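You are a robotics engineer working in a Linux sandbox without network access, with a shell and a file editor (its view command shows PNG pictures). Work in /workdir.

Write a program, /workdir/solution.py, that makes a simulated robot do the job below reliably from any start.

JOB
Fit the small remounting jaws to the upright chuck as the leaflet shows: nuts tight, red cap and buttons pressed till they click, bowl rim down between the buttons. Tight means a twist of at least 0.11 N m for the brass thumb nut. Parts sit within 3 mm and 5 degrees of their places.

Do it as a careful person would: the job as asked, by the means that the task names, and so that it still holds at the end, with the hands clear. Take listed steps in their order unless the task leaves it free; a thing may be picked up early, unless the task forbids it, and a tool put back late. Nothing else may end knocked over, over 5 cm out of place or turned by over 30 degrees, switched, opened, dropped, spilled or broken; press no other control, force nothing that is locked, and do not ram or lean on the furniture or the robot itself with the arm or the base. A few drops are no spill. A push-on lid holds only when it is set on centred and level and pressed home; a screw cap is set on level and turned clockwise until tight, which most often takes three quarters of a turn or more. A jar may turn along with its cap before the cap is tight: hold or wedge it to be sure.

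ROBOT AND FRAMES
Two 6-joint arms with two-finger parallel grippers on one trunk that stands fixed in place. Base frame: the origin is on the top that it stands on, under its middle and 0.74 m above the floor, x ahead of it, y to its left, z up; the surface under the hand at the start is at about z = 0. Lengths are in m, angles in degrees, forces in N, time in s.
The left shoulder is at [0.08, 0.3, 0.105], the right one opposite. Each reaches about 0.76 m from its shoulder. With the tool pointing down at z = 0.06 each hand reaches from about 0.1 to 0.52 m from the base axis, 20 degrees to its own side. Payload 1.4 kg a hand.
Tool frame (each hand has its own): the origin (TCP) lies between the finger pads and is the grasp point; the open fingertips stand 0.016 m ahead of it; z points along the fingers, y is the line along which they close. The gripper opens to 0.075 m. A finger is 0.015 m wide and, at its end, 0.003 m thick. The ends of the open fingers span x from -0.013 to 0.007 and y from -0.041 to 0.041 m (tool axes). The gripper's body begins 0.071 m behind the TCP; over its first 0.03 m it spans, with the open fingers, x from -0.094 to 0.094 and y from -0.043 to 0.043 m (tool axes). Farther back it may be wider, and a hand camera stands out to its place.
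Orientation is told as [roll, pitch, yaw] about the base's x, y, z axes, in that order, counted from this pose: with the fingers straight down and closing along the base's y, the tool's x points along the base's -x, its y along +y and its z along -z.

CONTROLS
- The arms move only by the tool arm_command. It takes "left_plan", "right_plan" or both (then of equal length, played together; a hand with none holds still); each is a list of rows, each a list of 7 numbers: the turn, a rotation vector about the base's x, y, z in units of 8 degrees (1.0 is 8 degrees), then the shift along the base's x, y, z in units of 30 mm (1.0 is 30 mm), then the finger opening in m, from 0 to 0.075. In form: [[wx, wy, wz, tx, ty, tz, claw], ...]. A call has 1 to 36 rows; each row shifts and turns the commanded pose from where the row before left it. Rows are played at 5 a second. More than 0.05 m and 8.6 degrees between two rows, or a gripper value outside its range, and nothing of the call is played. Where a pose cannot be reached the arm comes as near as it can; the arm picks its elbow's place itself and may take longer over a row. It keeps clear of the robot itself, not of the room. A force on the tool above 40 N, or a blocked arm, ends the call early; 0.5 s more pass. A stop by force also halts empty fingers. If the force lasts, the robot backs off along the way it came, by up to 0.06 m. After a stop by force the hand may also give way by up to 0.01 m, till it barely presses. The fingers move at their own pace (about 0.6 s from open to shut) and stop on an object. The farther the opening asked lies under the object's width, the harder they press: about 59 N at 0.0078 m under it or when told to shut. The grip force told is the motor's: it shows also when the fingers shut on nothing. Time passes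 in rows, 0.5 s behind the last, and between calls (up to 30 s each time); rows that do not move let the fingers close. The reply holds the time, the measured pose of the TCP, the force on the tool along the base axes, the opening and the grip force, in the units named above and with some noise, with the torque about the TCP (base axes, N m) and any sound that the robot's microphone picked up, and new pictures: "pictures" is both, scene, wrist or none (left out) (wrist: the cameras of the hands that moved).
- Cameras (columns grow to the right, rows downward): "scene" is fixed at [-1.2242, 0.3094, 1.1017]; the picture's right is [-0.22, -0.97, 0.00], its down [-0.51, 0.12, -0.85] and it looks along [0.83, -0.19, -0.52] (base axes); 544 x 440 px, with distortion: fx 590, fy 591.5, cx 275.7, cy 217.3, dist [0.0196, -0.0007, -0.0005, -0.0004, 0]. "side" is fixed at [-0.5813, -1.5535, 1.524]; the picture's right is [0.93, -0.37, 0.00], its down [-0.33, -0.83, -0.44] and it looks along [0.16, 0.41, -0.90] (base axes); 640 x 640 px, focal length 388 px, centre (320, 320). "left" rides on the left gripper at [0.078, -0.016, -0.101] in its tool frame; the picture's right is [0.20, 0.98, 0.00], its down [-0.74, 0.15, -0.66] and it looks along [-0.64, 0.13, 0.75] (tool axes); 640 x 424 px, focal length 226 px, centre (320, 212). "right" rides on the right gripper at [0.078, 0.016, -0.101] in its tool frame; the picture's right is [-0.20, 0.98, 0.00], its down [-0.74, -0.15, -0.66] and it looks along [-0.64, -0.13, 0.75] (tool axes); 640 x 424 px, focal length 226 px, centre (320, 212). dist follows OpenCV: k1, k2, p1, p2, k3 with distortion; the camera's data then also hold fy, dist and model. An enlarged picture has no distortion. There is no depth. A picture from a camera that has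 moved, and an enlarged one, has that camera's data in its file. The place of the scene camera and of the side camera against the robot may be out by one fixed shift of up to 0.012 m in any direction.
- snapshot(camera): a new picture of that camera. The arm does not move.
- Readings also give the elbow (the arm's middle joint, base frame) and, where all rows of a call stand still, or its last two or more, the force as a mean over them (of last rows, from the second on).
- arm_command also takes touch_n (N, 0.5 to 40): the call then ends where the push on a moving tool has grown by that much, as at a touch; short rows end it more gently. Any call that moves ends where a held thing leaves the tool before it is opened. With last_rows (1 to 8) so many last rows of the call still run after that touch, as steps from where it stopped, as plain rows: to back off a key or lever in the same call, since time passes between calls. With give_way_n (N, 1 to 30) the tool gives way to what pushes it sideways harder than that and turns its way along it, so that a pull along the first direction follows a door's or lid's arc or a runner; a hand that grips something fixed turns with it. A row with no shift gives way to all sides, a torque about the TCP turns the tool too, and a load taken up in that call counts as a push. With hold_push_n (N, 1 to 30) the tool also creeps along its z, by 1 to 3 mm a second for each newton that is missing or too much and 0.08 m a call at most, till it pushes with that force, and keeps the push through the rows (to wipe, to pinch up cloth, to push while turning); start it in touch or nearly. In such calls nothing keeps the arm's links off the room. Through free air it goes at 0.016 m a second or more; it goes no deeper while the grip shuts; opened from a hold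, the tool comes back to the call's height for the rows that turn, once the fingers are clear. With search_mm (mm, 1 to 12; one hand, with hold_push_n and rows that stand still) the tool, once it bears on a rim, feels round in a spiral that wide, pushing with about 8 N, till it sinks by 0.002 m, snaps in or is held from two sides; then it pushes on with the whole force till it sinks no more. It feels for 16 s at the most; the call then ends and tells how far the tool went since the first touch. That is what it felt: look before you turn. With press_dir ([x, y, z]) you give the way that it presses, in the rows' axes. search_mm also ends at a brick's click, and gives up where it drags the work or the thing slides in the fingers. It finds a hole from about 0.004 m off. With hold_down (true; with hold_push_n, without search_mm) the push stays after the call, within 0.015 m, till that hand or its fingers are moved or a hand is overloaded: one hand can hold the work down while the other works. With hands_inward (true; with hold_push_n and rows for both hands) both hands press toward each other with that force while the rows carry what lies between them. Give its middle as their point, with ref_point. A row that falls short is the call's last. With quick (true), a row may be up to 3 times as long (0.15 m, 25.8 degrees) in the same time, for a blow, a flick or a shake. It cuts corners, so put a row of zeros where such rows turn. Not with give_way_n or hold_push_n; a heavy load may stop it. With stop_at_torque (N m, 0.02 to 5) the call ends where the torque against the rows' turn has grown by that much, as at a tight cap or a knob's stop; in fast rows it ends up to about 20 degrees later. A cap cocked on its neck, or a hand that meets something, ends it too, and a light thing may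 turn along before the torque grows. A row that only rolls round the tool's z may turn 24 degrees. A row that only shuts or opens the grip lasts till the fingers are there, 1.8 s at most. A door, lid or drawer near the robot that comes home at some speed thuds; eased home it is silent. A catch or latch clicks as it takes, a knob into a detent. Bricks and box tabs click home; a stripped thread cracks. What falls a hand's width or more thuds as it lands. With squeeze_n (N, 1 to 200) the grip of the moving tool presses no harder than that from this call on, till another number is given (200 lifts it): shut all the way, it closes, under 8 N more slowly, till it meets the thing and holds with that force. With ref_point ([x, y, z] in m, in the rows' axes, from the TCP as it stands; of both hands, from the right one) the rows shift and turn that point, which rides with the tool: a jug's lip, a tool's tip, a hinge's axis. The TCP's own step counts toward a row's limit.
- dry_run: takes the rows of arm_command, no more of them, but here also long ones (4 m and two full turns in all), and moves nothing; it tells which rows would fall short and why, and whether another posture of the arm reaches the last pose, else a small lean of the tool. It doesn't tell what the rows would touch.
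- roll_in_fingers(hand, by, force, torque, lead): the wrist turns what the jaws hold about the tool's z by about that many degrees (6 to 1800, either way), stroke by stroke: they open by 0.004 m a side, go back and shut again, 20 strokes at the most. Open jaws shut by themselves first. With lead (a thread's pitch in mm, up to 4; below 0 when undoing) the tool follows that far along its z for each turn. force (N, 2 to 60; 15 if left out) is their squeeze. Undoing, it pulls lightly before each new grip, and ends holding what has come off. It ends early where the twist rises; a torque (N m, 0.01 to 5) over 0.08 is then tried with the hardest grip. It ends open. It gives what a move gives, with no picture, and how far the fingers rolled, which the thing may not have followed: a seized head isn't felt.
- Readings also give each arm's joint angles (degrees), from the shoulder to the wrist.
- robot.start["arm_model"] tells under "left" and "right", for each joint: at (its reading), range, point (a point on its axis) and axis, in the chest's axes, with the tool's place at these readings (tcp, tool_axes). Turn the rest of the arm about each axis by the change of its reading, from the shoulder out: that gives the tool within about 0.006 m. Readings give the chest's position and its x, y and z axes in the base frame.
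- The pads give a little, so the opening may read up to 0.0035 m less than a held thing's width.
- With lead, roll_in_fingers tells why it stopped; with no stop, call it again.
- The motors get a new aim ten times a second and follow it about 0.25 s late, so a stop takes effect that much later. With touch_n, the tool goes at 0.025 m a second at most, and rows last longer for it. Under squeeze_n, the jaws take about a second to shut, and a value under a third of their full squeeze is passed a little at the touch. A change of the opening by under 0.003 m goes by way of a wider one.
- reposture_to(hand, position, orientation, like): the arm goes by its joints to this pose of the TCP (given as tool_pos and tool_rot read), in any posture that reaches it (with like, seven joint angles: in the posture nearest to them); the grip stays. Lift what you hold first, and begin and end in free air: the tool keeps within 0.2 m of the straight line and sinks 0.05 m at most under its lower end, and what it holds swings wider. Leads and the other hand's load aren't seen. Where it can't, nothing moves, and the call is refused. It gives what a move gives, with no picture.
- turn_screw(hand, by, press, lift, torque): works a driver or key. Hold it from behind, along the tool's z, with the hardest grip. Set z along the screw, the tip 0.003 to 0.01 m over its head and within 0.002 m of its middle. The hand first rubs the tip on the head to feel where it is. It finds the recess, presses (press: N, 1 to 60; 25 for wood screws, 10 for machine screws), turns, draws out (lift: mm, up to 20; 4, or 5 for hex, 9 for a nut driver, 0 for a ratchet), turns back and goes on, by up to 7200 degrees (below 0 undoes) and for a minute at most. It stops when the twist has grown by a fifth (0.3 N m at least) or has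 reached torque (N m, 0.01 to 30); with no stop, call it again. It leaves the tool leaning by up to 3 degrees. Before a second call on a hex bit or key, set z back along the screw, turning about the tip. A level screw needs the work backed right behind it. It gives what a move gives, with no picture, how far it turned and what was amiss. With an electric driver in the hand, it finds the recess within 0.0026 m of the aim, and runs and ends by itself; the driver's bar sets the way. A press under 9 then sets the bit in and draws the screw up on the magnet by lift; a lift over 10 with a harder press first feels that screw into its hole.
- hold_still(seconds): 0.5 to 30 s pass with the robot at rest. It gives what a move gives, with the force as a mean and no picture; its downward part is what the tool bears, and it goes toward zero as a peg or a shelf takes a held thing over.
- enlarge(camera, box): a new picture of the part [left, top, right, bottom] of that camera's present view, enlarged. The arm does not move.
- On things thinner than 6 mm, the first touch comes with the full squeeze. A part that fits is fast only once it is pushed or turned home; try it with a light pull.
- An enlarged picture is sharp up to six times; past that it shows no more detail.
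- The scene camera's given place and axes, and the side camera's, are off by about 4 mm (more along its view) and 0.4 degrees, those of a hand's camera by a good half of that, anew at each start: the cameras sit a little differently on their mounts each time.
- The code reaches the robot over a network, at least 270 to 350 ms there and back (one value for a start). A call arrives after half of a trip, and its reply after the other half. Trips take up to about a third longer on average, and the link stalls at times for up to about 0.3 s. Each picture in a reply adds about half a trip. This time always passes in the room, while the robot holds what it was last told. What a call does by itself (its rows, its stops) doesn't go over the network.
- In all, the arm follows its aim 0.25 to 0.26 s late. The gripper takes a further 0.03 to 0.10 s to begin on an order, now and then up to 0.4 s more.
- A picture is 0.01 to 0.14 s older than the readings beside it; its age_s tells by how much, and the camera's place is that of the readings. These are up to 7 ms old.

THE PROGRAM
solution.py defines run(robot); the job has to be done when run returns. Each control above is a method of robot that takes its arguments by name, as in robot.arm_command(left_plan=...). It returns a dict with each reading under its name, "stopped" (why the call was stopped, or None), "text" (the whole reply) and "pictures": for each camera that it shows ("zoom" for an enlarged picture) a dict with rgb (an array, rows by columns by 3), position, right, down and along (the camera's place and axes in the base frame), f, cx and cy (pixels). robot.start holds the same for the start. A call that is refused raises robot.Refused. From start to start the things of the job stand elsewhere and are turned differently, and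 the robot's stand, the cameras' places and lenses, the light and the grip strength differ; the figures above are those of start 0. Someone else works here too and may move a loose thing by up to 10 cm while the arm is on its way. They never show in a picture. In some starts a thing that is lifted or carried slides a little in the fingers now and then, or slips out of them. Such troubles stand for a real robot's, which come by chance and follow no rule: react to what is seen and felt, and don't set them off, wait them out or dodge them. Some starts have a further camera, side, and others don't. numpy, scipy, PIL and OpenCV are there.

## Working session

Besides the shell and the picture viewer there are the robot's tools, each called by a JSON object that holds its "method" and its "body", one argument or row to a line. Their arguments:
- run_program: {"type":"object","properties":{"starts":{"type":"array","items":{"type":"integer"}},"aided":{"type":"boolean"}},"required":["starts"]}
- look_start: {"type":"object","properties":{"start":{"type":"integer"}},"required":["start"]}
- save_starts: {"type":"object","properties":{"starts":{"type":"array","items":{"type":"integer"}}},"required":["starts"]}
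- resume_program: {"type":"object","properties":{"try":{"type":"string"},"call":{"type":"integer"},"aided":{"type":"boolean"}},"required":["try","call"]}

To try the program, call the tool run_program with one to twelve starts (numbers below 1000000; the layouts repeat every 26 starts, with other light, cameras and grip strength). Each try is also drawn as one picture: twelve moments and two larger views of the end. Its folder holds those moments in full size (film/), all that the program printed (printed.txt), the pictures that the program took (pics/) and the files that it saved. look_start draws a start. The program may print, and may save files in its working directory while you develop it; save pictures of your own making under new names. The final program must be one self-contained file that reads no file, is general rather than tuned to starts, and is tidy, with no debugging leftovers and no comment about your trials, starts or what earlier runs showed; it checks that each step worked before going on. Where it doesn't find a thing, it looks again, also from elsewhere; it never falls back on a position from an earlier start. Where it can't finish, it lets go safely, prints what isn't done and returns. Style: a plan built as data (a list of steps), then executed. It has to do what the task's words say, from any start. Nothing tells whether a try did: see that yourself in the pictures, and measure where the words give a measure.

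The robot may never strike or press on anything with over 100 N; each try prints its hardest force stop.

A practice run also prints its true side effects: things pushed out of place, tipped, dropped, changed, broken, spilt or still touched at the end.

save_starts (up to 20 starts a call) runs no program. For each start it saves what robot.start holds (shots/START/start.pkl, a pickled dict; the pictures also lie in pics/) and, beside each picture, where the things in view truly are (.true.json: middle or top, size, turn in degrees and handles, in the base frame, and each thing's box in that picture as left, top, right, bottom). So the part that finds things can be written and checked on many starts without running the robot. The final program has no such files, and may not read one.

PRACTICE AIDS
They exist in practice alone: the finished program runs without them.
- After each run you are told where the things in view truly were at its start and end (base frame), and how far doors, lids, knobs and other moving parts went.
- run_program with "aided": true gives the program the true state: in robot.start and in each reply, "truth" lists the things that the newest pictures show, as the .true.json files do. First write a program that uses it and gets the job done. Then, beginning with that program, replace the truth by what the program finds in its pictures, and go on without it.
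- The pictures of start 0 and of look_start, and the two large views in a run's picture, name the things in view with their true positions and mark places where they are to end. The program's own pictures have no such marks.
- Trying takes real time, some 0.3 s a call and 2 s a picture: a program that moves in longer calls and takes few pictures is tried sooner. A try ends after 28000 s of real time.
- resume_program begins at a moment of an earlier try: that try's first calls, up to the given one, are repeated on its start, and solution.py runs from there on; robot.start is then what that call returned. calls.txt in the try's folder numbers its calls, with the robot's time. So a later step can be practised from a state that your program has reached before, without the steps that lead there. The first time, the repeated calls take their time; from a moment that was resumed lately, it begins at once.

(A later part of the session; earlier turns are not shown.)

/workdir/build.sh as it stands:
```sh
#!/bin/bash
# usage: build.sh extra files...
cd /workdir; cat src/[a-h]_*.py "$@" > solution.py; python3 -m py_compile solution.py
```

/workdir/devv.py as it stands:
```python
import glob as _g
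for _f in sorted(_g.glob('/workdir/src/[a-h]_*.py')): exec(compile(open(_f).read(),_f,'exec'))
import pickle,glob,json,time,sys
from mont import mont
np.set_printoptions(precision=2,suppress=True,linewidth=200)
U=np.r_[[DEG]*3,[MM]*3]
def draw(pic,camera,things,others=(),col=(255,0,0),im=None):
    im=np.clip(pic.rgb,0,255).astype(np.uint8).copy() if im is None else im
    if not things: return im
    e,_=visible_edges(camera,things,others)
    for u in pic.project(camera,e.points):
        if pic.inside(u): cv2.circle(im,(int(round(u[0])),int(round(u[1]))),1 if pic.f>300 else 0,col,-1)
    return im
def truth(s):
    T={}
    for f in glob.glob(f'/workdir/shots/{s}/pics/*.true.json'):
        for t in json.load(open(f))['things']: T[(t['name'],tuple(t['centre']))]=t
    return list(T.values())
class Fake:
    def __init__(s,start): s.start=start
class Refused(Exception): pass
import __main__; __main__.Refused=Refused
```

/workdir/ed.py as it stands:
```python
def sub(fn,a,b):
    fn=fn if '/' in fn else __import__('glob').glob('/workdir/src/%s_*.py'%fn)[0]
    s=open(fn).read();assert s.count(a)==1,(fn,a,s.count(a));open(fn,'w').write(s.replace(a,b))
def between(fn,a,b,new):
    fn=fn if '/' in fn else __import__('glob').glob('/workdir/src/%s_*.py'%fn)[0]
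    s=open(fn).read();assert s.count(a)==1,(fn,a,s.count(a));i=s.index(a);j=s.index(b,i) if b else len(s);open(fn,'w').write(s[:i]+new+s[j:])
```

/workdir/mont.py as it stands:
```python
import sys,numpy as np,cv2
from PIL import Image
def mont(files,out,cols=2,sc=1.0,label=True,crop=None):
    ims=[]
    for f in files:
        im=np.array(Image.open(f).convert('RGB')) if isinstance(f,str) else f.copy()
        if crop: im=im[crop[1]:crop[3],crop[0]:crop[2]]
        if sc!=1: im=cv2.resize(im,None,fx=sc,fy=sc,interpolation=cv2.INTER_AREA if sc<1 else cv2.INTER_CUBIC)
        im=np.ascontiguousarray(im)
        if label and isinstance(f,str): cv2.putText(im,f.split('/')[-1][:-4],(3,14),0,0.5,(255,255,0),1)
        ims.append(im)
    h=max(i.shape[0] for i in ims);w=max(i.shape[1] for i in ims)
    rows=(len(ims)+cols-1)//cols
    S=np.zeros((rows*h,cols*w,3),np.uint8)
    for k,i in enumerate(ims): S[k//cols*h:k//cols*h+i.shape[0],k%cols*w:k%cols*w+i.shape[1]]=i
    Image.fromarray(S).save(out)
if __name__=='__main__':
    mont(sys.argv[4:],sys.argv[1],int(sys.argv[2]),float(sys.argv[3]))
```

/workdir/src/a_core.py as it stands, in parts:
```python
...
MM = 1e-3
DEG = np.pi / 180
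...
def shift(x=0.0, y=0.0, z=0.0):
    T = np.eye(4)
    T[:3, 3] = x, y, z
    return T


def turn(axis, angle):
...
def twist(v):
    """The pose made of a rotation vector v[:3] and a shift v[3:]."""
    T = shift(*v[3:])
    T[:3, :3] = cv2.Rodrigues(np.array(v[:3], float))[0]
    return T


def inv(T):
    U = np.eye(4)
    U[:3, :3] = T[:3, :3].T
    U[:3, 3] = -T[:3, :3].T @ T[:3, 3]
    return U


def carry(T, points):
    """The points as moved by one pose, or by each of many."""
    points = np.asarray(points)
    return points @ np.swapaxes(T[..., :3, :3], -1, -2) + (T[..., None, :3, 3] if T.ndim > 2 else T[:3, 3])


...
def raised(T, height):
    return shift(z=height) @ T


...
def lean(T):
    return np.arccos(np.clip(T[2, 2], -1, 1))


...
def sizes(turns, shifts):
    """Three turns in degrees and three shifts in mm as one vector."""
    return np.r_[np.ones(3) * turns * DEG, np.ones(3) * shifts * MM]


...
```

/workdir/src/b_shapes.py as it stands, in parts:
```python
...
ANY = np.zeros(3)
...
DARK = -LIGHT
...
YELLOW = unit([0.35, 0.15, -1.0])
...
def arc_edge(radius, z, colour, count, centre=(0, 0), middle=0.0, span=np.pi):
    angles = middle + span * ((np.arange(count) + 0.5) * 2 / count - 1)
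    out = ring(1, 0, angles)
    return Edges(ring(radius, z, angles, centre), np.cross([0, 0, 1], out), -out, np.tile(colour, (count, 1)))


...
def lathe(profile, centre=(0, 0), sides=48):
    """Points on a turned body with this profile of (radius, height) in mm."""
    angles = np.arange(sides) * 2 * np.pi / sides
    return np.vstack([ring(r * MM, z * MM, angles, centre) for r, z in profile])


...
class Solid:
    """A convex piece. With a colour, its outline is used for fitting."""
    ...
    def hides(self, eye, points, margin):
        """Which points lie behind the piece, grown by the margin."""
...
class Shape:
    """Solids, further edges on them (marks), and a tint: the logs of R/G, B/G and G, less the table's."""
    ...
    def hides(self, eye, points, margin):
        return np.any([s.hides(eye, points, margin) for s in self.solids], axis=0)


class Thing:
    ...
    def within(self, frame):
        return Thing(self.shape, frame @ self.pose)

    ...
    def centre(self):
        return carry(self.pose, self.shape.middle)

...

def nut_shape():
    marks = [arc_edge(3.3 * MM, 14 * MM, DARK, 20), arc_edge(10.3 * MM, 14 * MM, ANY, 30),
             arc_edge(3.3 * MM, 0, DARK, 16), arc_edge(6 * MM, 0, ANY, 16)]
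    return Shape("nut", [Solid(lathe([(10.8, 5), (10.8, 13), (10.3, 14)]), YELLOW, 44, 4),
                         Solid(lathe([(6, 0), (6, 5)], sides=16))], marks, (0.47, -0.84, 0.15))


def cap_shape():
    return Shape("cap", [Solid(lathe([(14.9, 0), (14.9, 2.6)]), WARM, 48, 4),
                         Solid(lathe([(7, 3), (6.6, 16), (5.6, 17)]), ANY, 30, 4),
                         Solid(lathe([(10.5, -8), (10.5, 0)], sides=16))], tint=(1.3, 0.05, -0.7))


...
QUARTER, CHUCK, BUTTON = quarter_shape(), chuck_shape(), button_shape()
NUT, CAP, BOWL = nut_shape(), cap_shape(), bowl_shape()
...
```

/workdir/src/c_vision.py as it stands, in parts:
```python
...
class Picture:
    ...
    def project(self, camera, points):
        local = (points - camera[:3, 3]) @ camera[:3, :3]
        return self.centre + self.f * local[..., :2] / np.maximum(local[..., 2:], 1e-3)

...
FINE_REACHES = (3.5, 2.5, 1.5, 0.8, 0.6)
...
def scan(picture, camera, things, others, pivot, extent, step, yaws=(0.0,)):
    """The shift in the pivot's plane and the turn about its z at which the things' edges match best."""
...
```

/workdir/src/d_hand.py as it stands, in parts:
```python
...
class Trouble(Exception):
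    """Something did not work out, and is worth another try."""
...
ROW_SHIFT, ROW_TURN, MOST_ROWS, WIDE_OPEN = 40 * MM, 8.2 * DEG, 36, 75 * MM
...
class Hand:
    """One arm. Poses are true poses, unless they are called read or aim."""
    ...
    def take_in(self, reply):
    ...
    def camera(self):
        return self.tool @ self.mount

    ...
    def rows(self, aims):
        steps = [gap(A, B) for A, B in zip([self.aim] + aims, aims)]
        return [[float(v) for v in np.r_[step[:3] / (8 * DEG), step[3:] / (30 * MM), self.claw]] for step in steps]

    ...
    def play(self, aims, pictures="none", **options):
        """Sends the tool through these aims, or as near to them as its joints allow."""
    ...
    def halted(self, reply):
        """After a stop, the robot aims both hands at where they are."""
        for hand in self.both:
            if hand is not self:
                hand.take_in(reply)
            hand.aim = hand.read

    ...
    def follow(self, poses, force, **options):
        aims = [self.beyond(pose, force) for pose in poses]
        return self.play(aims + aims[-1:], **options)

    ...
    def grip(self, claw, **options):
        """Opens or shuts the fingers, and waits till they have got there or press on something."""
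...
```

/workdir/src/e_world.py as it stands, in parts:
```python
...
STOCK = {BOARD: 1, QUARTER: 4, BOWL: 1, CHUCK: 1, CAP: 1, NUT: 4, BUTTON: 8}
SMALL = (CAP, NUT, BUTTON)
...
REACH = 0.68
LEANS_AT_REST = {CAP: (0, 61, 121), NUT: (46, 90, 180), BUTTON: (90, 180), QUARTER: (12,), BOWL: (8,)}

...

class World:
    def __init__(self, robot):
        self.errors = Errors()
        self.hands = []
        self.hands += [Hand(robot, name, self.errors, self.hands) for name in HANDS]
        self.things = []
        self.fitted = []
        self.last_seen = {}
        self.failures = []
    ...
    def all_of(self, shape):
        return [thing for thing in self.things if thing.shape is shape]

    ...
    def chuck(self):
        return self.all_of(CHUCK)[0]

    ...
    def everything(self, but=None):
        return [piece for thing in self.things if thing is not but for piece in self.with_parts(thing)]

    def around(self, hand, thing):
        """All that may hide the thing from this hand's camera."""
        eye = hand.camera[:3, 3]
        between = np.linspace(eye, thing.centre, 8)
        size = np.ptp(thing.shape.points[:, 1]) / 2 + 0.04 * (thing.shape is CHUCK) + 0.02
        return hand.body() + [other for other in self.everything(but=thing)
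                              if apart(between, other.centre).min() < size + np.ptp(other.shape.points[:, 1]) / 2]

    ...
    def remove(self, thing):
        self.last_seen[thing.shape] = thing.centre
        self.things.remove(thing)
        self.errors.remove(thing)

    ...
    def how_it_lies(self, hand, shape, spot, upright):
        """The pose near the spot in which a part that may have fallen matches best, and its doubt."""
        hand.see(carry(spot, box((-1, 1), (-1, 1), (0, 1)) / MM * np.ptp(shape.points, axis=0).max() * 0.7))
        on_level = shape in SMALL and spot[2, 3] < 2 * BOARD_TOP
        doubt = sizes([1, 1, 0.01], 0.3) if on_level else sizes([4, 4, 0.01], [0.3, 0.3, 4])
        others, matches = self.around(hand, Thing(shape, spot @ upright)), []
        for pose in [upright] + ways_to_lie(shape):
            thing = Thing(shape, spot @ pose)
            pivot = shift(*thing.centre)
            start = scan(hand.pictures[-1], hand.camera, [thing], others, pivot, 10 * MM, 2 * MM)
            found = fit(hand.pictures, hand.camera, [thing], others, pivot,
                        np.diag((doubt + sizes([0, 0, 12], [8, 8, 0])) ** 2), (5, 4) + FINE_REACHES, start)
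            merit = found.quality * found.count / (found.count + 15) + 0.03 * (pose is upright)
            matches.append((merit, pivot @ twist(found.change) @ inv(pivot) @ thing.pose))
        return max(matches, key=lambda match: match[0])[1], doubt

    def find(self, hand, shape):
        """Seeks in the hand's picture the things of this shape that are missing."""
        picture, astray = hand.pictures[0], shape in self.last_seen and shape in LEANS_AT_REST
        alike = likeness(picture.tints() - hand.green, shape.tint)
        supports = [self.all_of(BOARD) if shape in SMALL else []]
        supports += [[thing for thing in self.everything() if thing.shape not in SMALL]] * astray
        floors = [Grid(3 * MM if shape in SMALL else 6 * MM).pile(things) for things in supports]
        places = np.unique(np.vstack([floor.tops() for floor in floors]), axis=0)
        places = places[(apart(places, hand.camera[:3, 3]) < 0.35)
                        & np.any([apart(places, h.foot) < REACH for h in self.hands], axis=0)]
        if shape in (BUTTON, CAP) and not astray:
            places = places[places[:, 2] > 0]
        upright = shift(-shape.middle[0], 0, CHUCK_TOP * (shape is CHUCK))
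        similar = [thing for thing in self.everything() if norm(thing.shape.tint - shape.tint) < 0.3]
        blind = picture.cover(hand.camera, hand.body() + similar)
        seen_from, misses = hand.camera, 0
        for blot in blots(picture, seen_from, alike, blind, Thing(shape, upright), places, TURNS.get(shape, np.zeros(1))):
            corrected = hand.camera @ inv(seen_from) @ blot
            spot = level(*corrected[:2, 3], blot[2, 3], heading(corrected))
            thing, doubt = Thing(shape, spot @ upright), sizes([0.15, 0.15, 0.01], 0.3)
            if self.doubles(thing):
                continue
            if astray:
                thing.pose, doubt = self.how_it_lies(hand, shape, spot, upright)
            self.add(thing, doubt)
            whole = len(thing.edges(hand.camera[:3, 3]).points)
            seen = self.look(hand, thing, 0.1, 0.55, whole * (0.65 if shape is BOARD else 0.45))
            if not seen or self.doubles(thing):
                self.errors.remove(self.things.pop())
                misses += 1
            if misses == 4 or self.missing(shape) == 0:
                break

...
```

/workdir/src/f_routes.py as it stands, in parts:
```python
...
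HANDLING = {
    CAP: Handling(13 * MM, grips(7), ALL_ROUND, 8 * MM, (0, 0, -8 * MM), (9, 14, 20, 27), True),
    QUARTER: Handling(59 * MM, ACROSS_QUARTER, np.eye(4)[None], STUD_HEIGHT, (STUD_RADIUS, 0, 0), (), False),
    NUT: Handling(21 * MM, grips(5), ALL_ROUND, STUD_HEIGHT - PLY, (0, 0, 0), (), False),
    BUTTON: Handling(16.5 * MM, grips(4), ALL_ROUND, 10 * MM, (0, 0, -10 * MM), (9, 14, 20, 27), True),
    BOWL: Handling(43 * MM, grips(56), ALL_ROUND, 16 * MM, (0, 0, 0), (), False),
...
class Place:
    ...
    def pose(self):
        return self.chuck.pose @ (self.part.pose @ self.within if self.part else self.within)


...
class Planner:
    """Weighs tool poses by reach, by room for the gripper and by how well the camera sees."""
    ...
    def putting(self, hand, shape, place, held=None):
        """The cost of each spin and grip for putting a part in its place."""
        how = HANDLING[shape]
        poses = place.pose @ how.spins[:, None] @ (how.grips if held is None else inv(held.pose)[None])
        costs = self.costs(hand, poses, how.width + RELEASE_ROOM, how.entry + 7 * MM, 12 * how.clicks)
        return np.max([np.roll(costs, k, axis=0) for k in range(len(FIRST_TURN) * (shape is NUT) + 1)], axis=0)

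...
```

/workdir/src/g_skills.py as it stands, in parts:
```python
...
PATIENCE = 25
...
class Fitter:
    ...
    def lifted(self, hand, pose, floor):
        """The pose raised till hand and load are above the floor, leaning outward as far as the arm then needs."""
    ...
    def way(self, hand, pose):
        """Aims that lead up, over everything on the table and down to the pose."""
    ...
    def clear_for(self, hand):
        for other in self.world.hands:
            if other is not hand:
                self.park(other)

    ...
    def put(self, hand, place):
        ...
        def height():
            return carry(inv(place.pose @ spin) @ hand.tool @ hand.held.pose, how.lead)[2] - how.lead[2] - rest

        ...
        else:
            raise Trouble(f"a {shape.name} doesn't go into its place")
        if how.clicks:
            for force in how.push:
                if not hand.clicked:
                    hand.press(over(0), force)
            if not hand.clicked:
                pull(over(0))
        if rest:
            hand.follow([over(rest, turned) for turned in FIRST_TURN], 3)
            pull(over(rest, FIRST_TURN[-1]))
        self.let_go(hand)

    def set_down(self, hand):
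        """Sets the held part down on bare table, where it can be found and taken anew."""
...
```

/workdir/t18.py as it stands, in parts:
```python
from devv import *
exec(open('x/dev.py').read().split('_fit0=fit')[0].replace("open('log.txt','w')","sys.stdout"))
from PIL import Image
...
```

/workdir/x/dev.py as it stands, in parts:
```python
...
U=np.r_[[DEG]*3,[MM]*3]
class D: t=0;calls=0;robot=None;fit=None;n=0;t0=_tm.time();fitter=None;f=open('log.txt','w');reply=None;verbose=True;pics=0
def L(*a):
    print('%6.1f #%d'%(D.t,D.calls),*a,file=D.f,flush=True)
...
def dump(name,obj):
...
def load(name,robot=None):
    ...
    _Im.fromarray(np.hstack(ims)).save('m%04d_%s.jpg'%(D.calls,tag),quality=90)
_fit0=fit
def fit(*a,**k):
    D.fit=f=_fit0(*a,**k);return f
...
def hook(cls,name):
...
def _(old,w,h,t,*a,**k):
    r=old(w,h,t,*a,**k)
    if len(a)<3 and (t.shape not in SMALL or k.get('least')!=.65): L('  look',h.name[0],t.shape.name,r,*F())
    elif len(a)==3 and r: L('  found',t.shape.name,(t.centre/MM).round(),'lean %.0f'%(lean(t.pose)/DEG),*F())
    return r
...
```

View /workdir/v/a.png

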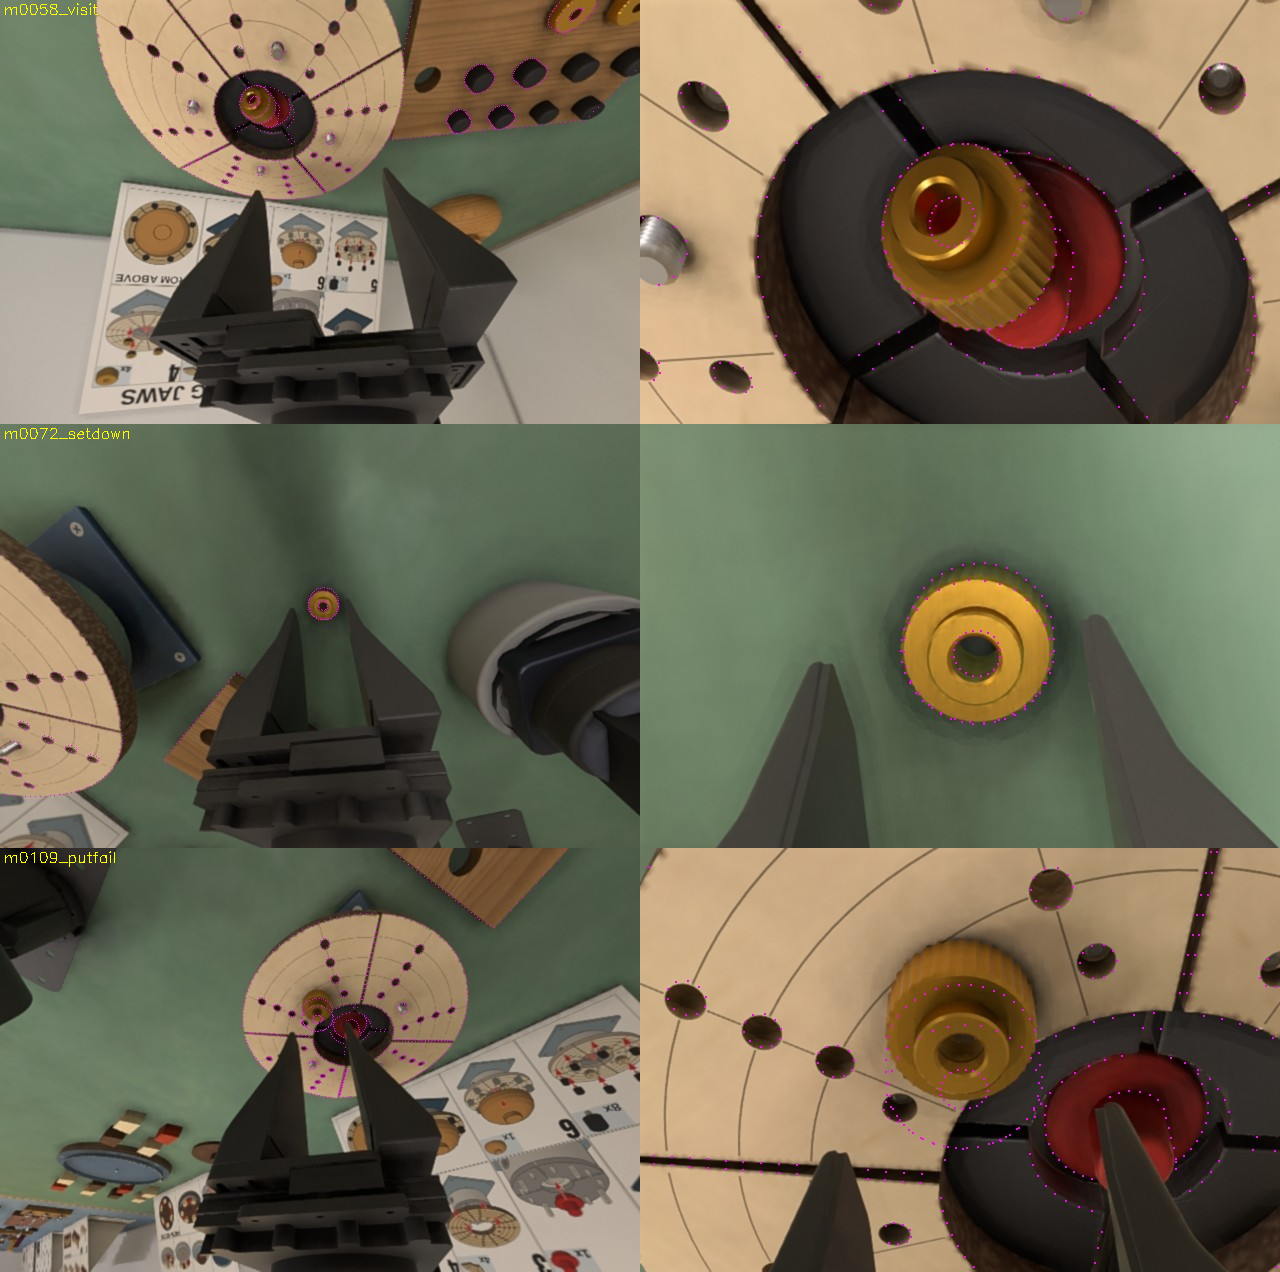

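```bash
cd /workdir; ls runs/038_start106/*.pkl | sed 's/.*\///' | tr '\n' ' '; ls runs/038_start106/pics | grep zoom | grep png | tr '\n' ' ' | cut -c1-1200; cat > t19.py <<'EOF'
from devv import *
exec(open('x/dev.py').read().split('_fit0=fit')[0].replace("open('log.txt','w')","sys.stdout"))
from PIL import Image
f=load('runs/038_start106/confirm0109.pkl');w=f.world;h=w.hands[1]
g=load('runs/038_start106/visit0058_right.pkl');h2=g.world.hands[1]
ims=[]
for hh,c in ((h,(w.chuck.pose@shift(-.046,0,.019))[:3,3]),(h2,g.world.all_of(NUT)[-1].centre)):
    p=hh.pictures[-1];u=p.project(hh.camera,c).astype(int);print(p.rgb.shape,p.f,u)
    im=np.clip(p.rgb,0,255).astype(np.uint8)[max(u[1]-130,0):u[1]+130,max(u[0]-130,0):u[0]+130]
    ims.append(cv2.resize(im,None,fx=2.5,fy=2.5,interpolation=cv2.INTER_CUBIC))
mont(ims,'v/a.png',2)
EOF
python3 t19.py
```

```text
confirm0109.pkl pick0027.pkl pick0155.pkl setdown0065.pkl step_nut_0.pkl trouble0009.pkl trouble0027.pkl trouble0088.pkl trouble0144.pkl trouble0155.pkl trouble0186.pkl visit0018_right.pkl visit0034_left.pkl visit0040_right.pkl visit0046_left.pkl visit0048_right.pkl visit0054_left.pkl visit0055_left.pkl visit0058_right.pkl visit0151_right.pkl visit0193_right.pkl 173_zoom.png 176_zoom.png 180_zoom.png 187_zoom.png 191_zoom.png 192_zoom.png 193_zoom.png 199_zoom.png 200_zoom.png 201_zoom.png 202_zoom.png 203_zoom.png 207_zoom.png 208_zoom.png 209_zoom.png 211_zoom.png 214_zoom.png 215_zoom.png 216_zoom.png 217_zoom.png 221_zoom.png 222_zoom.png 223_zoom.png 224_zoom.png 230_zoom.png 231_zoom.png 232_zoom.png 233_zoom.png 238_zoom.png 241_zoom.png 245_zoom.png 253_zoom.png 257_zoom.png 260_zoom.png 264_zoom.png 266_zoom.png 275_zoom.png 278_zoom.png 280_zoom.png 282_zoom.png 284_zoom.png 293_zoom.png 296_zoom.png 299_zoom.png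 303_zoom.png 305_zoom.png 308_zoom.png 310_zoom.png 312_zoom.png 320_zoom.png 323_zoom.png 327_zoom.png 334_zoom.png 337_zoom.png 340_zoom.png 341_zoom.png 347_zoom.png 350_zoom.png 354_zoom.png 356_zoom.png 364_zoom.png 368_zoom.png 371_zoom.png 378_zoom.png 381_zoom.png 384_zoom.png 387_zoom.png 392_zoom.png 394_zoom.png 396_zoom.png 398_zoom.png 400_zoom.png 402_zoom.png 410_zoom.png 
(424, 640, 3) 1129.8 [320 187]
(424, 640, 3) 1098.1 [336 245]
```

View /workdir/v/a.png

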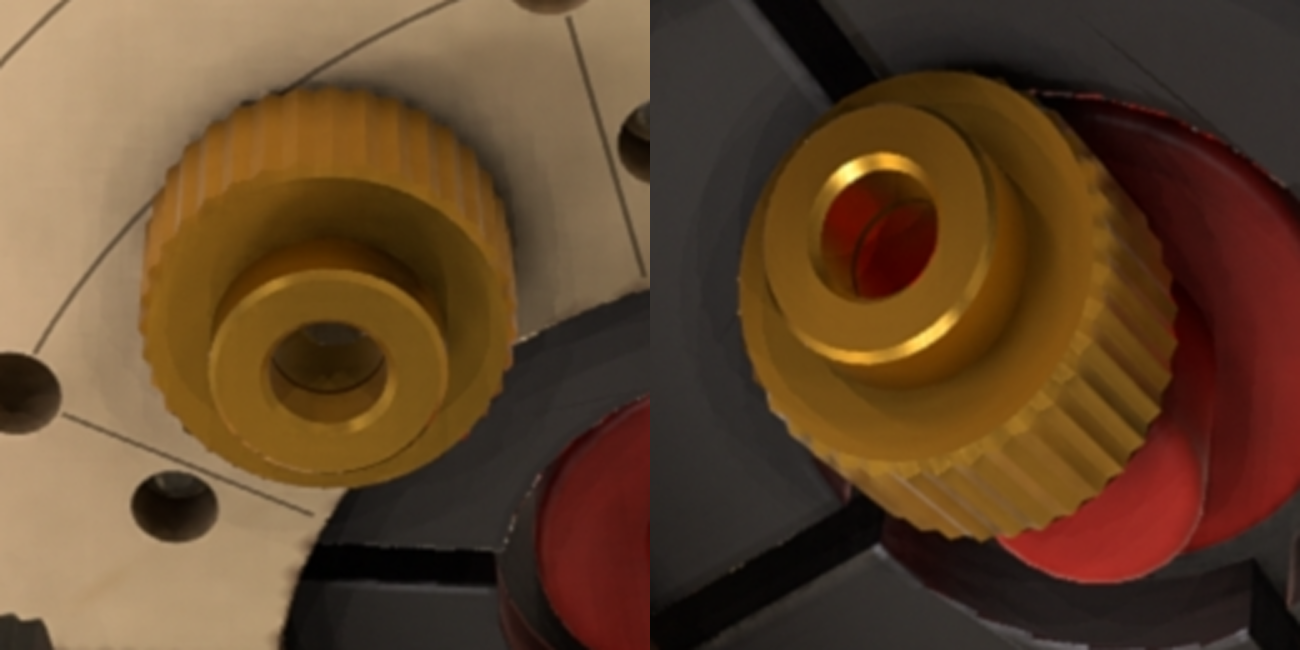

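```bash
cd /workdir && cat > t19.py <<'EOF'
from devv import *
exec(open('x/dev.py').read().split('_fit0=fit')[0].replace("open('log.txt','w')","sys.stdout"))
from PIL import Image
f=load('runs/038_start106/confirm0109.pkl');w=f.world;h=w.hands[1]
g=load('runs/038_start106/visit0058_right.pkl');h2=g.world.hands[1]
def nut(rc,zk,rh=3.3):
    marks = [arc_edge(3.3 * MM, 14 * MM, DARK, 20), arc_edge(10.3 * MM, 14 * MM, ANY, 30),
             arc_edge(rh * MM, 0, DARK, 20), arc_edge(rc * MM, 0, ANY, 30)]
    return Shape("nut", [Solid(lathe([(10.3,zk),(10.8, zk+.7), (10.8, 13), (10.3, 14)]), YELLOW, 44, 4),
                         Solid(lathe([(rc, 0), (rc, zk)], sides=16))], marks, (0.47, -0.84, 0.15))
flip=shift(z=.014)@turn(0,np.pi)
t2=g.world.all_of(NUT)[-1]
cases=[(h,w.chuck.pose@shift(-.046,0,.012)@flip),(h2,t2.pose@shift(z=.003)@flip)]
for rc in (6,6.3,6.6,6.9):
  for zk in (3.5,4,4.5,5):
    S=nut(rc,zk);out=[]
    for hh,T in cases:
        t=Thing(S,T);pv=shift(*t.centre)
        r=fit(hh.pictures,hh.camera,[t],[],pv,np.diag(sizes(8,3)**2),(5,4)+FINE_REACHES)
        out.append('q%.2f %s'%(r.quality,r.change/U))
    print(rc,zk,*out)
ims=[]
S=nut(6.6,4)
for hh,T in cases:
    t=Thing(S,T);pv=shift(*t.centre);r=fit(hh.pictures,hh.camera,[t],[],pv,np.diag(sizes(8,3)**2),(5,4)+FINE_REACHES)
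    t=t.within(pv@twist(r.change)@inv(pv));p=hh.pictures[-1];u=p.project(hh.camera,t.centre).astype(int)
    im=draw(p,hh.camera,[t],[],(255,0,255))[max(u[1]-130,0):u[1]+130,max(u[0]-130,0):u[0]+130]
    ims.append(cv2.resize(im,None,fx=2,fy=2,interpolation=cv2.INTER_CUBIC))
mont(ims,'v/a.png',2)
EOF
python3 t19.py
```

```text
6 3.5 q0.75 [-0.26 -2.25 -1.17 -0.16  0.1  -1.77] q0.67 [-0.6  -0.42  0.2   0.33 -0.36 -0.8 ]
6 4 q0.74 [-1.1  -2.8  -0.53 -0.52  0.38 -0.86] q0.69 [-1.68  0.26 -0.37 -0.38 -0.41  0.19]
6 4.5 q0.69 [-1.9  -3.7   0.19 -1.03  0.8   0.32] q0.61 [-3.89  1.79 -1.16 -1.13 -0.43  1.43]
6 5 q0.72 [-3.12 -5.01  0.5  -1.5   1.19  1.39] q0.62 [-4.55  2.38 -1.37 -2.02 -0.48  2.86]
6.3 3.5 q0.69 [-0.53 -2.66 -1.52 -0.33  0.25 -1.34] q0.67 [-0.75 -0.36  0.34  0.22 -0.35 -0.64]
6.3 4 q0.77 [-1.39 -3.39 -0.61 -0.74  0.59 -0.33] q0.72 [-1.98  0.8  -0.06 -0.49 -0.4   0.36]
6.3 4.5 q0.81 [-2.18 -4.09  0.43 -1.09  0.87  0.49] q0.74 [-3.09  1.05 -0.46 -1.43 -0.46  1.84]
6.3 5 q0.82 [-2.78 -4.73  0.51 -1.46  1.14  1.32] q0.71 [-4.13  2.05 -1.15 -1.41 -0.59  1.53]
6.6 3.5 q0.90 [-0.59 -2.4  -0.26 -0.26  0.15 -1.58] q0.83 [-1.36 -0.07  0.91  0.13 -0.36 -0.49]
6.6 4 q0.94 [-1.06 -2.86 -0.99 -0.57  0.4  -0.81] q0.86 [-0.89  1.13 -0.68 -0.37 -0.42  0.18]
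6.6 4.5 q0.93 [-1.69 -3.43  0.37 -1.02  0.78  0.29] q0.83 [-1.03  1.84 -1.67 -0.51 -0.5   0.35]
6.6 5 q0.89 [-2.4  -4.04  1.95 -1.39  1.07  1.2 ] q0.74 [-0.35  1.45 -0.86 -0.32 -0.41  0.1 ]
6.9 3.5 q0.88 [ 0.11 -1.29 -0.74  0.21 -0.18 -2.43] q0.82 [ 0.06 -0.67 -0.16  0.72 -0.42 -1.4 ]
6.9 4 q0.82 [-0.54 -1.78 -0.13 -0.31  0.19 -1.26] q0.72 [ 0.25  1.34 -2.24  0.33 -0.49 -0.92]
6.9 4.5 q0.69 [-1.53 -3.56 -0.66 -0.91  0.69  0.07] q0.68 [-1.3   1.94 -2.37 -0.77 -0.53  0.69]
6.9 5 q0.63 [-1.1  -2.73  0.49 -1.5   1.2   1.7 ] q0.54 [-5.07  1.14 -0.92 -0.68 -0.72  0.36]
```

View /workdir/v/a.png

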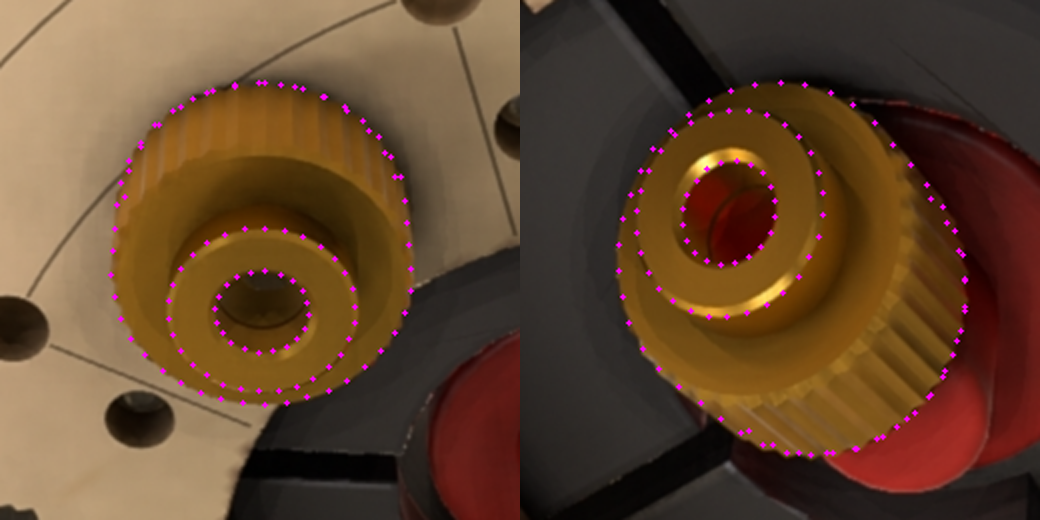

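```bash
cd /workdir && python3 - <<'EOF'
from ed import *
between('b','def nut_shape','def cap_shape','''def nut_shape():
    marks = [arc_edge(3.3 * MM, 14 * MM, DARK, 20), arc_edge(10.3 * MM, 14 * MM, ANY, 30),
             arc_edge(3.3 * MM, 0, DARK, 20), arc_edge(6.65 * MM, 0, ANY, 30)]
    return Shape("nut", [Solid(lathe([(10.3, 4.2), (10.8, 5), (10.8, 13), (10.3, 14)]), YELLOW, 44, 4),
                         Solid(lathe([(6.65, 0), (6.65, 4.2)], sides=16))], marks, (0.47, -0.84, 0.15))


''')
between('e','LEANS_AT_REST =','class World','''LEANS_AT_REST = {CAP: (0, 61, 121), NUT: (46, 90, 135, 180), BUTTON: (45, 90, 135, 180), QUARTER: (), BOWL: ()}

# A fallen part rests on a level surface or is propped on something. For each case: how far it
# may be from the first guess, the doubt that is left after a fit, and how much less likely it is.
RESTS = [(sizes([1, 1, 12], [8, 8, 0.5]), sizes([1, 1, 0.01], 0.3), 0.0),
         (sizes(15, 10), sizes([4, 4, 0.01], [0.3, 0.3, 4]), 0.08)]


def ways_to_lie(shape):
    """Poses in which a part that has fallen may lie on a level surface, with its middle over the origin."""
    poses = [turn(2, yaw) @ turn(1, angle * DEG) @ turn(2, -yaw) @ shift(*-shape.middle)
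             for angle in LEANS_AT_REST[shape] for yaw in (np.arange(0, 360, 30) * DEG if angle % 180 else [0])]
    return [raised(T, -carry(T, shape.points)[:, 2].min()) for T in poses]


''')
between('e','        on_level = shape in SMALL','    def find(self','''        others, matches = self.around(hand, Thing(shape, spot @ upright)), []
        for pose in [upright] + ways_to_lie(shape):
            thing = Thing(shape, spot @ pose)
            pivot = shift(*thing.centre)
            start = scan(hand.pictures[-1], hand.camera, [thing], others, pivot, 10 * MM, 2 * MM)
            for leeway, doubt, handicap in RESTS:
                found = fit(hand.pictures, hand.camera, [thing], others, pivot, np.diag(leeway ** 2),
                            (5, 4) + FINE_REACHES, start)
                merit = found.quality * found.count / (found.count + 15) - handicap + 0.03 * (pose is upright)
                matches.append((merit, pivot @ twist(found.change) @ inv(pivot) @ thing.pose, doubt))
        return max(matches, key=lambda match: match[0])[1:]

''')
sub('e','''        if shape in (BUTTON, CAP) and not astray:
            places = places[places[:, 2] > 0]
''','''        if astray:
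            for thing in self.everything():
                places = places[~thing.hides(hand.camera[:3, 3], places + [0, 0, 12 * MM], -1 * MM)]
        elif shape in (BUTTON, CAP):
            places = places[places[:, 2] > 0]
''')
sub('g','''        if rest:
            hand.follow(''','''        if rest:
            if height() < -3 * MM:
                self.set_down(hand)
                raise Trouble("a nut doesn't meet its thread")
            hand.follow(''')
EOF
cat > t20.py <<'EOF'
from devv import *
exec(open('x/dev.py').read().split('_fit0=fit')[0].replace("open('log.txt','w')","sys.stdout"))
from PIL import Image
ims=[]
for fn in sys.argv[1:]:
    f=load(fn);w=f.world
    h=[h for h in w.hands if h.name in fn][0]
    def see(self,points=None): pass
    Hand.see=see
    for t in w.all_of(NUT):
        if t.centre[2]>.05: w.remove(t)
    before=list(w.things);t0=time.time()
    w.find(h,NUT)
    new=[t for t in w.things if t not in before]
    print(fn,len(h.pictures),'%.1fs'%(time.time()-t0),*[(t.shape.name,(t.centre/MM).round(),'lean %.0f'%(lean(t.pose)/DEG)) for t in new])
EOF
python3 t20.py runs/038_start106/visit00{18,34,40,46,54,58}*.pkl
```

```text
runs/038_start106/visit0018_right.pkl 4 4.6s ('nut', array([ 294., -164.,   82.]), 'lean 122')
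runs/038_start106/visit0034_left.pkl 5 4.3s ('nut', array([ 296., -165.,   80.]), 'lean 117')
runs/038_start106/visit0040_right.pkl 5 7.6s ('nut', array([ 297., -160.,   76.]), 'lean 134')
runs/038_start106/visit0046_left.pkl 5 8.3s ('nut', array([ 295., -165.,   80.]), 'lean 118')
runs/038_start106/visit0054_left.pkl 5 11.1s ('nut', array([ 298., -167.,   80.]), 'lean 123')
runs/038_start106/visit0058_right.pkl 2 4.2s ('nut', array([ 296., -165.,   80.]), 'lean 123')
```

```bash
cd /workdir && cat > x/e9.py <<'EOF'

# deliberate drops, to practise the recovery
CHANCE={CAP:1,QUARTER:.3,NUT:.6,BUTTON:.3,BOWL:1};D.drops={};D.rng=None;PATIENCE=8;D.fresh=True
@hook(Fitter,'put')
def _(old,s,h,pl):
    shape=h.held.shape;how=HANDLING[shape]
    if D.rng is None: D.rng=np.random.default_rng(int(abs(h.read[0,3])*1e6))
    if D.fresh and D.rng.random()<CHANCE[shape]:
        D.fresh=False
        spin=how.spins[Planner(s.world).putting(h,shape,pl,h.held).argmin()]
        s.clear_for(h)
        aims=s.way(h,s.lifted(h,raised(pl.pose@spin@inv(h.held.pose),how.entry+18*MM),0))
        k=int(D.rng.integers(0,min(len(aims),30)));rows=h.rows(aims[:k+3])
        for r in rows[k:]: r[6]=min(how.width+.008,.075)
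        h.aim=aims[:k+3][-1]
        r=h.take_in(h.robot.arm_command(**{h.name+'_plan':rows}))
        if r['stopped']: h.halted(r)
        L('DROP',shape.name,k,len(aims),(aims[max(k-1,0)][:3,3]/MM).round())
        held,h.held=h.held,None
        h.claw=min(how.width+.008,.075);h.play([raised(h.aim,.02)]*3);h.grip(0);h.held=held
        raise Trouble('deliberate drop')
    return old(s,h,pl)
@hook(Fitter,'persist')
def _(old,s,action,*a):
    D.fresh=True
    try: old(s,action,*a)
    except GiveUp as e:
        if len(a)!=2: raise
        L('GIVEUP',e);print('GIVEUP',a[0].name,e);dump('giveup%04d.pkl'%D.calls,s)
        a[1].pop();STOCK[a[0]]-=1
        for t in s.world.all_of(a[0]):
            if lean(t.pose)>20*DEG or t.centre[2]>.05 or t.centre[2]<.015 and a[0] in SMALL: s.world.remove(t);break
        for h in s.world.hands:
            if h.held: h.held=None;h.grip(WIDE_OPEN)
def print(*a,**k):
    if 'file' in k or 'Trouble' not in str(a[0]): __import__('builtins').print(*a,**k)
EOF
./build.sh x/dev.py x/e9.py
```

```text
(no output)
```

{"method": "run_program", "body": {
  "starts": [3,12,20,9]
}}

```text
start 3: the program ran to its end; ended at 1916 s after 941 calls; force stops 0; side effects: none; picture: runs/039_start3/film.png
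truly, at the start (base frame, m): small plywood quarter middle [0.213, -0.364, 0.006], turned 2.0 degrees; small plywood quarter middle [0.17, -0.036, 0.006], turned 151.0 degrees; small plywood quarter middle [0.394, -0.261, 0.006], turned -69.0 degrees; small plywood quarter middle [0.439, 0.074, 0.006], turned -90.0 degrees; rough ash bowl middle [0.551, 0.264, 0.032], turned -109.0 degrees; red dust cap middle [0.317, 0.084, 0.023], turned -81.0 degrees; brass thumb nut middle [0.233, 0.244, 0.025], turned -127.0 degrees; black jaw button middle [0.291, 0.25, 0.021], turned -81.0 degrees; black jaw button middle [0.333, 0.256, 0.021], turned -81.0 degrees; brass thumb nut middle [0.256, 0.202, 0.025], turned -81.0 degrees; black jaw button middle [0.298, 0.208, 0.021], turned -81.0 degrees; black jaw button middle [0.339, 0.215, 0.021], turned -81.0 degrees; brass thumb nut middle [0.262, 0.161, 0.025], turned -81.0 degrees; black jaw button middle [0.304, 0.167, 0.021], turned -81.0 degrees; black jaw button middle [0.345, 0.173, 0.021], turned -81.0 degrees; brass thumb nut middle [0.269, 0.119, 0.025], turned -81.0 degrees
truly, at the end (base frame, m): small plywood quarter middle [0.269, -0.228, 0.006], turned 3.0 degrees; small plywood quarter middle [0.24, -0.11, 0.078], turned 90.0 degrees; small plywood quarter middle [0.298, -0.168, 0.078], turned 180.0 degrees; small plywood quarter middle [0.356, -0.11, 0.078], turned -90.0 degrees; rough ash bowl middle [0.296, -0.11, 0.116], turned -173.0 degrees; black jaw button middle [0.267, -0.184, 0.087], turned -134.0 degrees; black jaw button middle [0.372, -0.079, 0.087], turned -119.0 degrees; black jaw button middle [0.296, 0.209, 0.021], turned -80.0 degrees; black jaw button middle [0.224, -0.141, 0.087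], turned -134.0 degrees; black jaw button middle [0.328, -0.184, 0.087], turned -134.0 degrees; black jaw button middle [0.344, 0.174, 0.021], turned -81.0 degrees; black jaw button middle [0.372, -0.141, 0.087], turned -148.0 degrees; black jaw button middle [0.224, -0.079, 0.087], turned 34.0 degrees
GIVEUP quarter the trouble doesn't go away
All steps are done.

start 12: the program ran to its end; ended at 1750 s after 957 calls; force stops 0; side effects: none; picture: runs/039_start12/film.png
truly, at the start (base frame, m): small plywood quarter middle [0.143, -0.162, 0.006], turned 128.0 degrees; small plywood quarter middle [0.324, -0.236, 0.006], turned -110.0 degrees; small plywood quarter middle [0.437, -0.316, 0.006], turned -96.0 degrees; small plywood quarter middle [0.466, 0.178, 0.006], turned -100.0 degrees; rough ash bowl middle [0.399, 0.381, 0.032], turned -107.0 degrees; red dust cap middle [0.273, 0.04, 0.023], turned -84.0 degrees; brass thumb nut middle [0.214, 0.203, 0.025], turned -84.0 degrees; black jaw button middle [0.256, 0.207, 0.021], turned -84.0 degrees; black jaw button middle [0.298, 0.212, 0.021], turned -84.0 degrees; brass thumb nut middle [0.218, 0.161, 0.025], turned -84.0 degrees; black jaw button middle [0.26, 0.165, 0.021], turned -84.0 degrees; black jaw button middle [0.302, 0.17, 0.021], turned -84.0 degrees; brass thumb nut middle [0.223, 0.119, 0.025], turned -84.0 degrees; black jaw button middle [0.265, 0.124, 0.021], turned -84.0 degrees; black jaw button middle [0.306, 0.128, 0.021], turned -84.0 degrees; brass thumb nut middle [0.227, 0.077, 0.025], turned -84.0 degrees
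truly, at the end (base frame, m): small plywood quarter middle [0.29, -0.06, 0.078], turned 90.0 degrees; small plywood quarter middle [0.348, -0.118, 0.078], turned -179.0 degrees; small plywood quarter middle [0.406, -0.06, 0.078], turned -89.0 degrees; small plywood quarter middle [0.348, -0.002, 0.078], turned 1.0 degrees; rough ash bowl middle [0.347, -0.059, 0.116], turned 156.0 degrees; black jaw button middle [0.274, -0.03, 0.087], turned -159.0 degrees; black jaw button middle [0.378, 0.014, 0.087], turned -120.0 degrees; black jaw button middle [0.317, 0.014, 0.087], turned -106.0 degrees; black jaw button middle [0.274, -0.091, 0.087], turned -121.0 degrees; black jaw button middle [0.422, -0.029, 0.087], turned -90.0 degrees; black jaw button middle [0.318, -0.134, 0.087], turned -75.0 degrees; black jaw button middle [0.379, -0.133, 0.087], turned -91.0 degrees
All steps are done.

start 20: the program ran to its end; ended at 1832 s after 877 calls; force stops 0; side effects: none; picture: runs/039_start20/film.png
truly, at the start (base frame, m): small plywood quarter middle [0.165, -0.216, 0.006], turned 2.0 degrees; small plywood quarter middle [0.148, -0.405, 0.006], turned -10.0 degrees; small plywood quarter middle [0.355, -0.388, 0.006], turned 119.0 degrees; small plywood quarter middle [0.396, 0.132, 0.006], turned -91.0 degrees; rough ash bowl middle [0.572, 0.218, 0.032], turned -102.0 degrees; leaflet middle [0.643, -0.16, 0.133], turned -90.0 degrees; button board middle [0.239, 0.034, 0.009], turned -106.0 degrees; padauk wedge middle [0.363, -0.615, 0.012], turned -90.0 degrees; maple wedge middle [0.293, -0.615, 0.012], turned -90.0 degrees; walnut floor disc middle [0.503, -0.65, 0.012], turned -90.0 degrees; maple wedge middle [0.363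, -0.7, 0.012], turned -90.0 degrees; walnut wedge middle [0.293, -0.7, 0.012], turned -90.0 degrees
truly, at the end (base frame, m): small plywood quarter middle [0.29, -0.16, 0.078], turned 90.0 degrees; small plywood quarter middle [0.35, -0.014, 0.006], turned 15.0 degrees; small plywood quarter middle [0.348, -0.218, 0.078], turned 180.0 degrees; small plywood quarter middle [0.406, -0.16, 0.078], turned -90.0 degrees; rough ash bowl middle [0.348, -0.159, 0.116], turned 179.0 degrees; black jaw button middle [0.423, -0.13, 0.086], turned -159.0 degrees; black jaw button middle [0.317, -0.234, 0.087], turned 171.0 degrees; black jaw button middle [0.274, -0.191, 0.087], turned -159.0 degrees
GIVEUP quarter the trouble doesn't go away
GIVEUP nut the trouble doesn't go away
All steps are done.

start 9: the program ran to its end; ended at 2639 s after 1185 calls; force stops 0; side effects: none; picture: runs/039_start9/film.png
truly, at the start (base frame, m): small plywood quarter middle [0.204, -0.068, 0.006], turned -34.0 degrees; small plywood quarter middle [0.298, -0.353, 0.006], turned -98.0 degrees; small plywood quarter middle [0.423, -0.357, 0.006], turned -121.0 degrees; small plywood quarter middle [0.199, 0.099, 0.006], turned 100.0 degrees; rough ash bowl middle [0.587, 0.172, 0.032], turned -105.0 degrees; red dust cap middle [0.369, -0.003, 0.023], turned -91.0 degrees; brass thumb nut middle [0.329, 0.165, 0.025], turned -91.0 degrees; black jaw button middle [0.371, 0.165, 0.021], turned -91.0 degrees; black jaw button middle [0.413, 0.164, 0.021], turned -91.0 degrees; brass thumb nut middle [0.329, 0.123, 0.025], turned -91.0 degrees; black jaw button middle [0.371, 0.123, 0.021], turned -91.0 degrees; black jaw button middle [0.413, 0.122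, 0.021], turned -91.0 degrees; brass thumb nut middle [0.328, 0.081, 0.025], turned -91.0 degrees; black jaw button middle [0.37, 0.081, 0.021], turned -91.0 degrees; black jaw button middle [0.412, 0.08, 0.021], turned -91.0 degrees; brass thumb nut middle [0.328, 0.039, 0.025], turned -91.0 degrees
truly, at the end (base frame, m): small plywood quarter middle [0.348, -0.102, 0.078], turned 0.0 degrees; small plywood quarter middle [0.348, -0.218, 0.078], turned 180.0 degrees; small plywood quarter middle [0.539, -0.182, 0.028], turned -106.0 degrees; small plywood quarter middle [0.406, -0.16, 0.078], turned -90.0 degrees; rough ash bowl middle [0.523, -0.034, 0.038], turned -19.0 degrees; red dust cap middle [0.348, -0.16, 0.069], turned -129.0 degrees; brass thumb nut middle [0.348, -0.114, 0.091], turned -131.0 degrees; black jaw button middle [0.378, -0.086, 0.087], turned -113.0 degrees; black jaw button middle [0.412, 0.163, 0.021], turned -91.0 degrees; brass thumb nut middle [0.394, -0.16, 0.091], turned -82.0 degrees; black jaw button middle [0.422, -0.129, 0.087], turned -114.0 degrees; black jaw button middle [0.317, -0.086, 0.087], turned -128.0 degrees; brass thumb nut middle [0.302, -0.16, 0.091], turned -104.0 degrees; black jaw button middle [0.378, -0.234, 0.087], turned -158.0 degrees; black jaw button middle [0.432, -0.043, 0.009], turned -79.0 degrees; brass thumb nut middle [0.348, -0.206, 0.091], turned -95.0 degrees
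GIVEUP quarter a quarter is nowhere to be seen
GIVEUP button a button is nowhere to be seen
GIVEUP bowl a bowl is nowhere to be seen
All steps are done.
```

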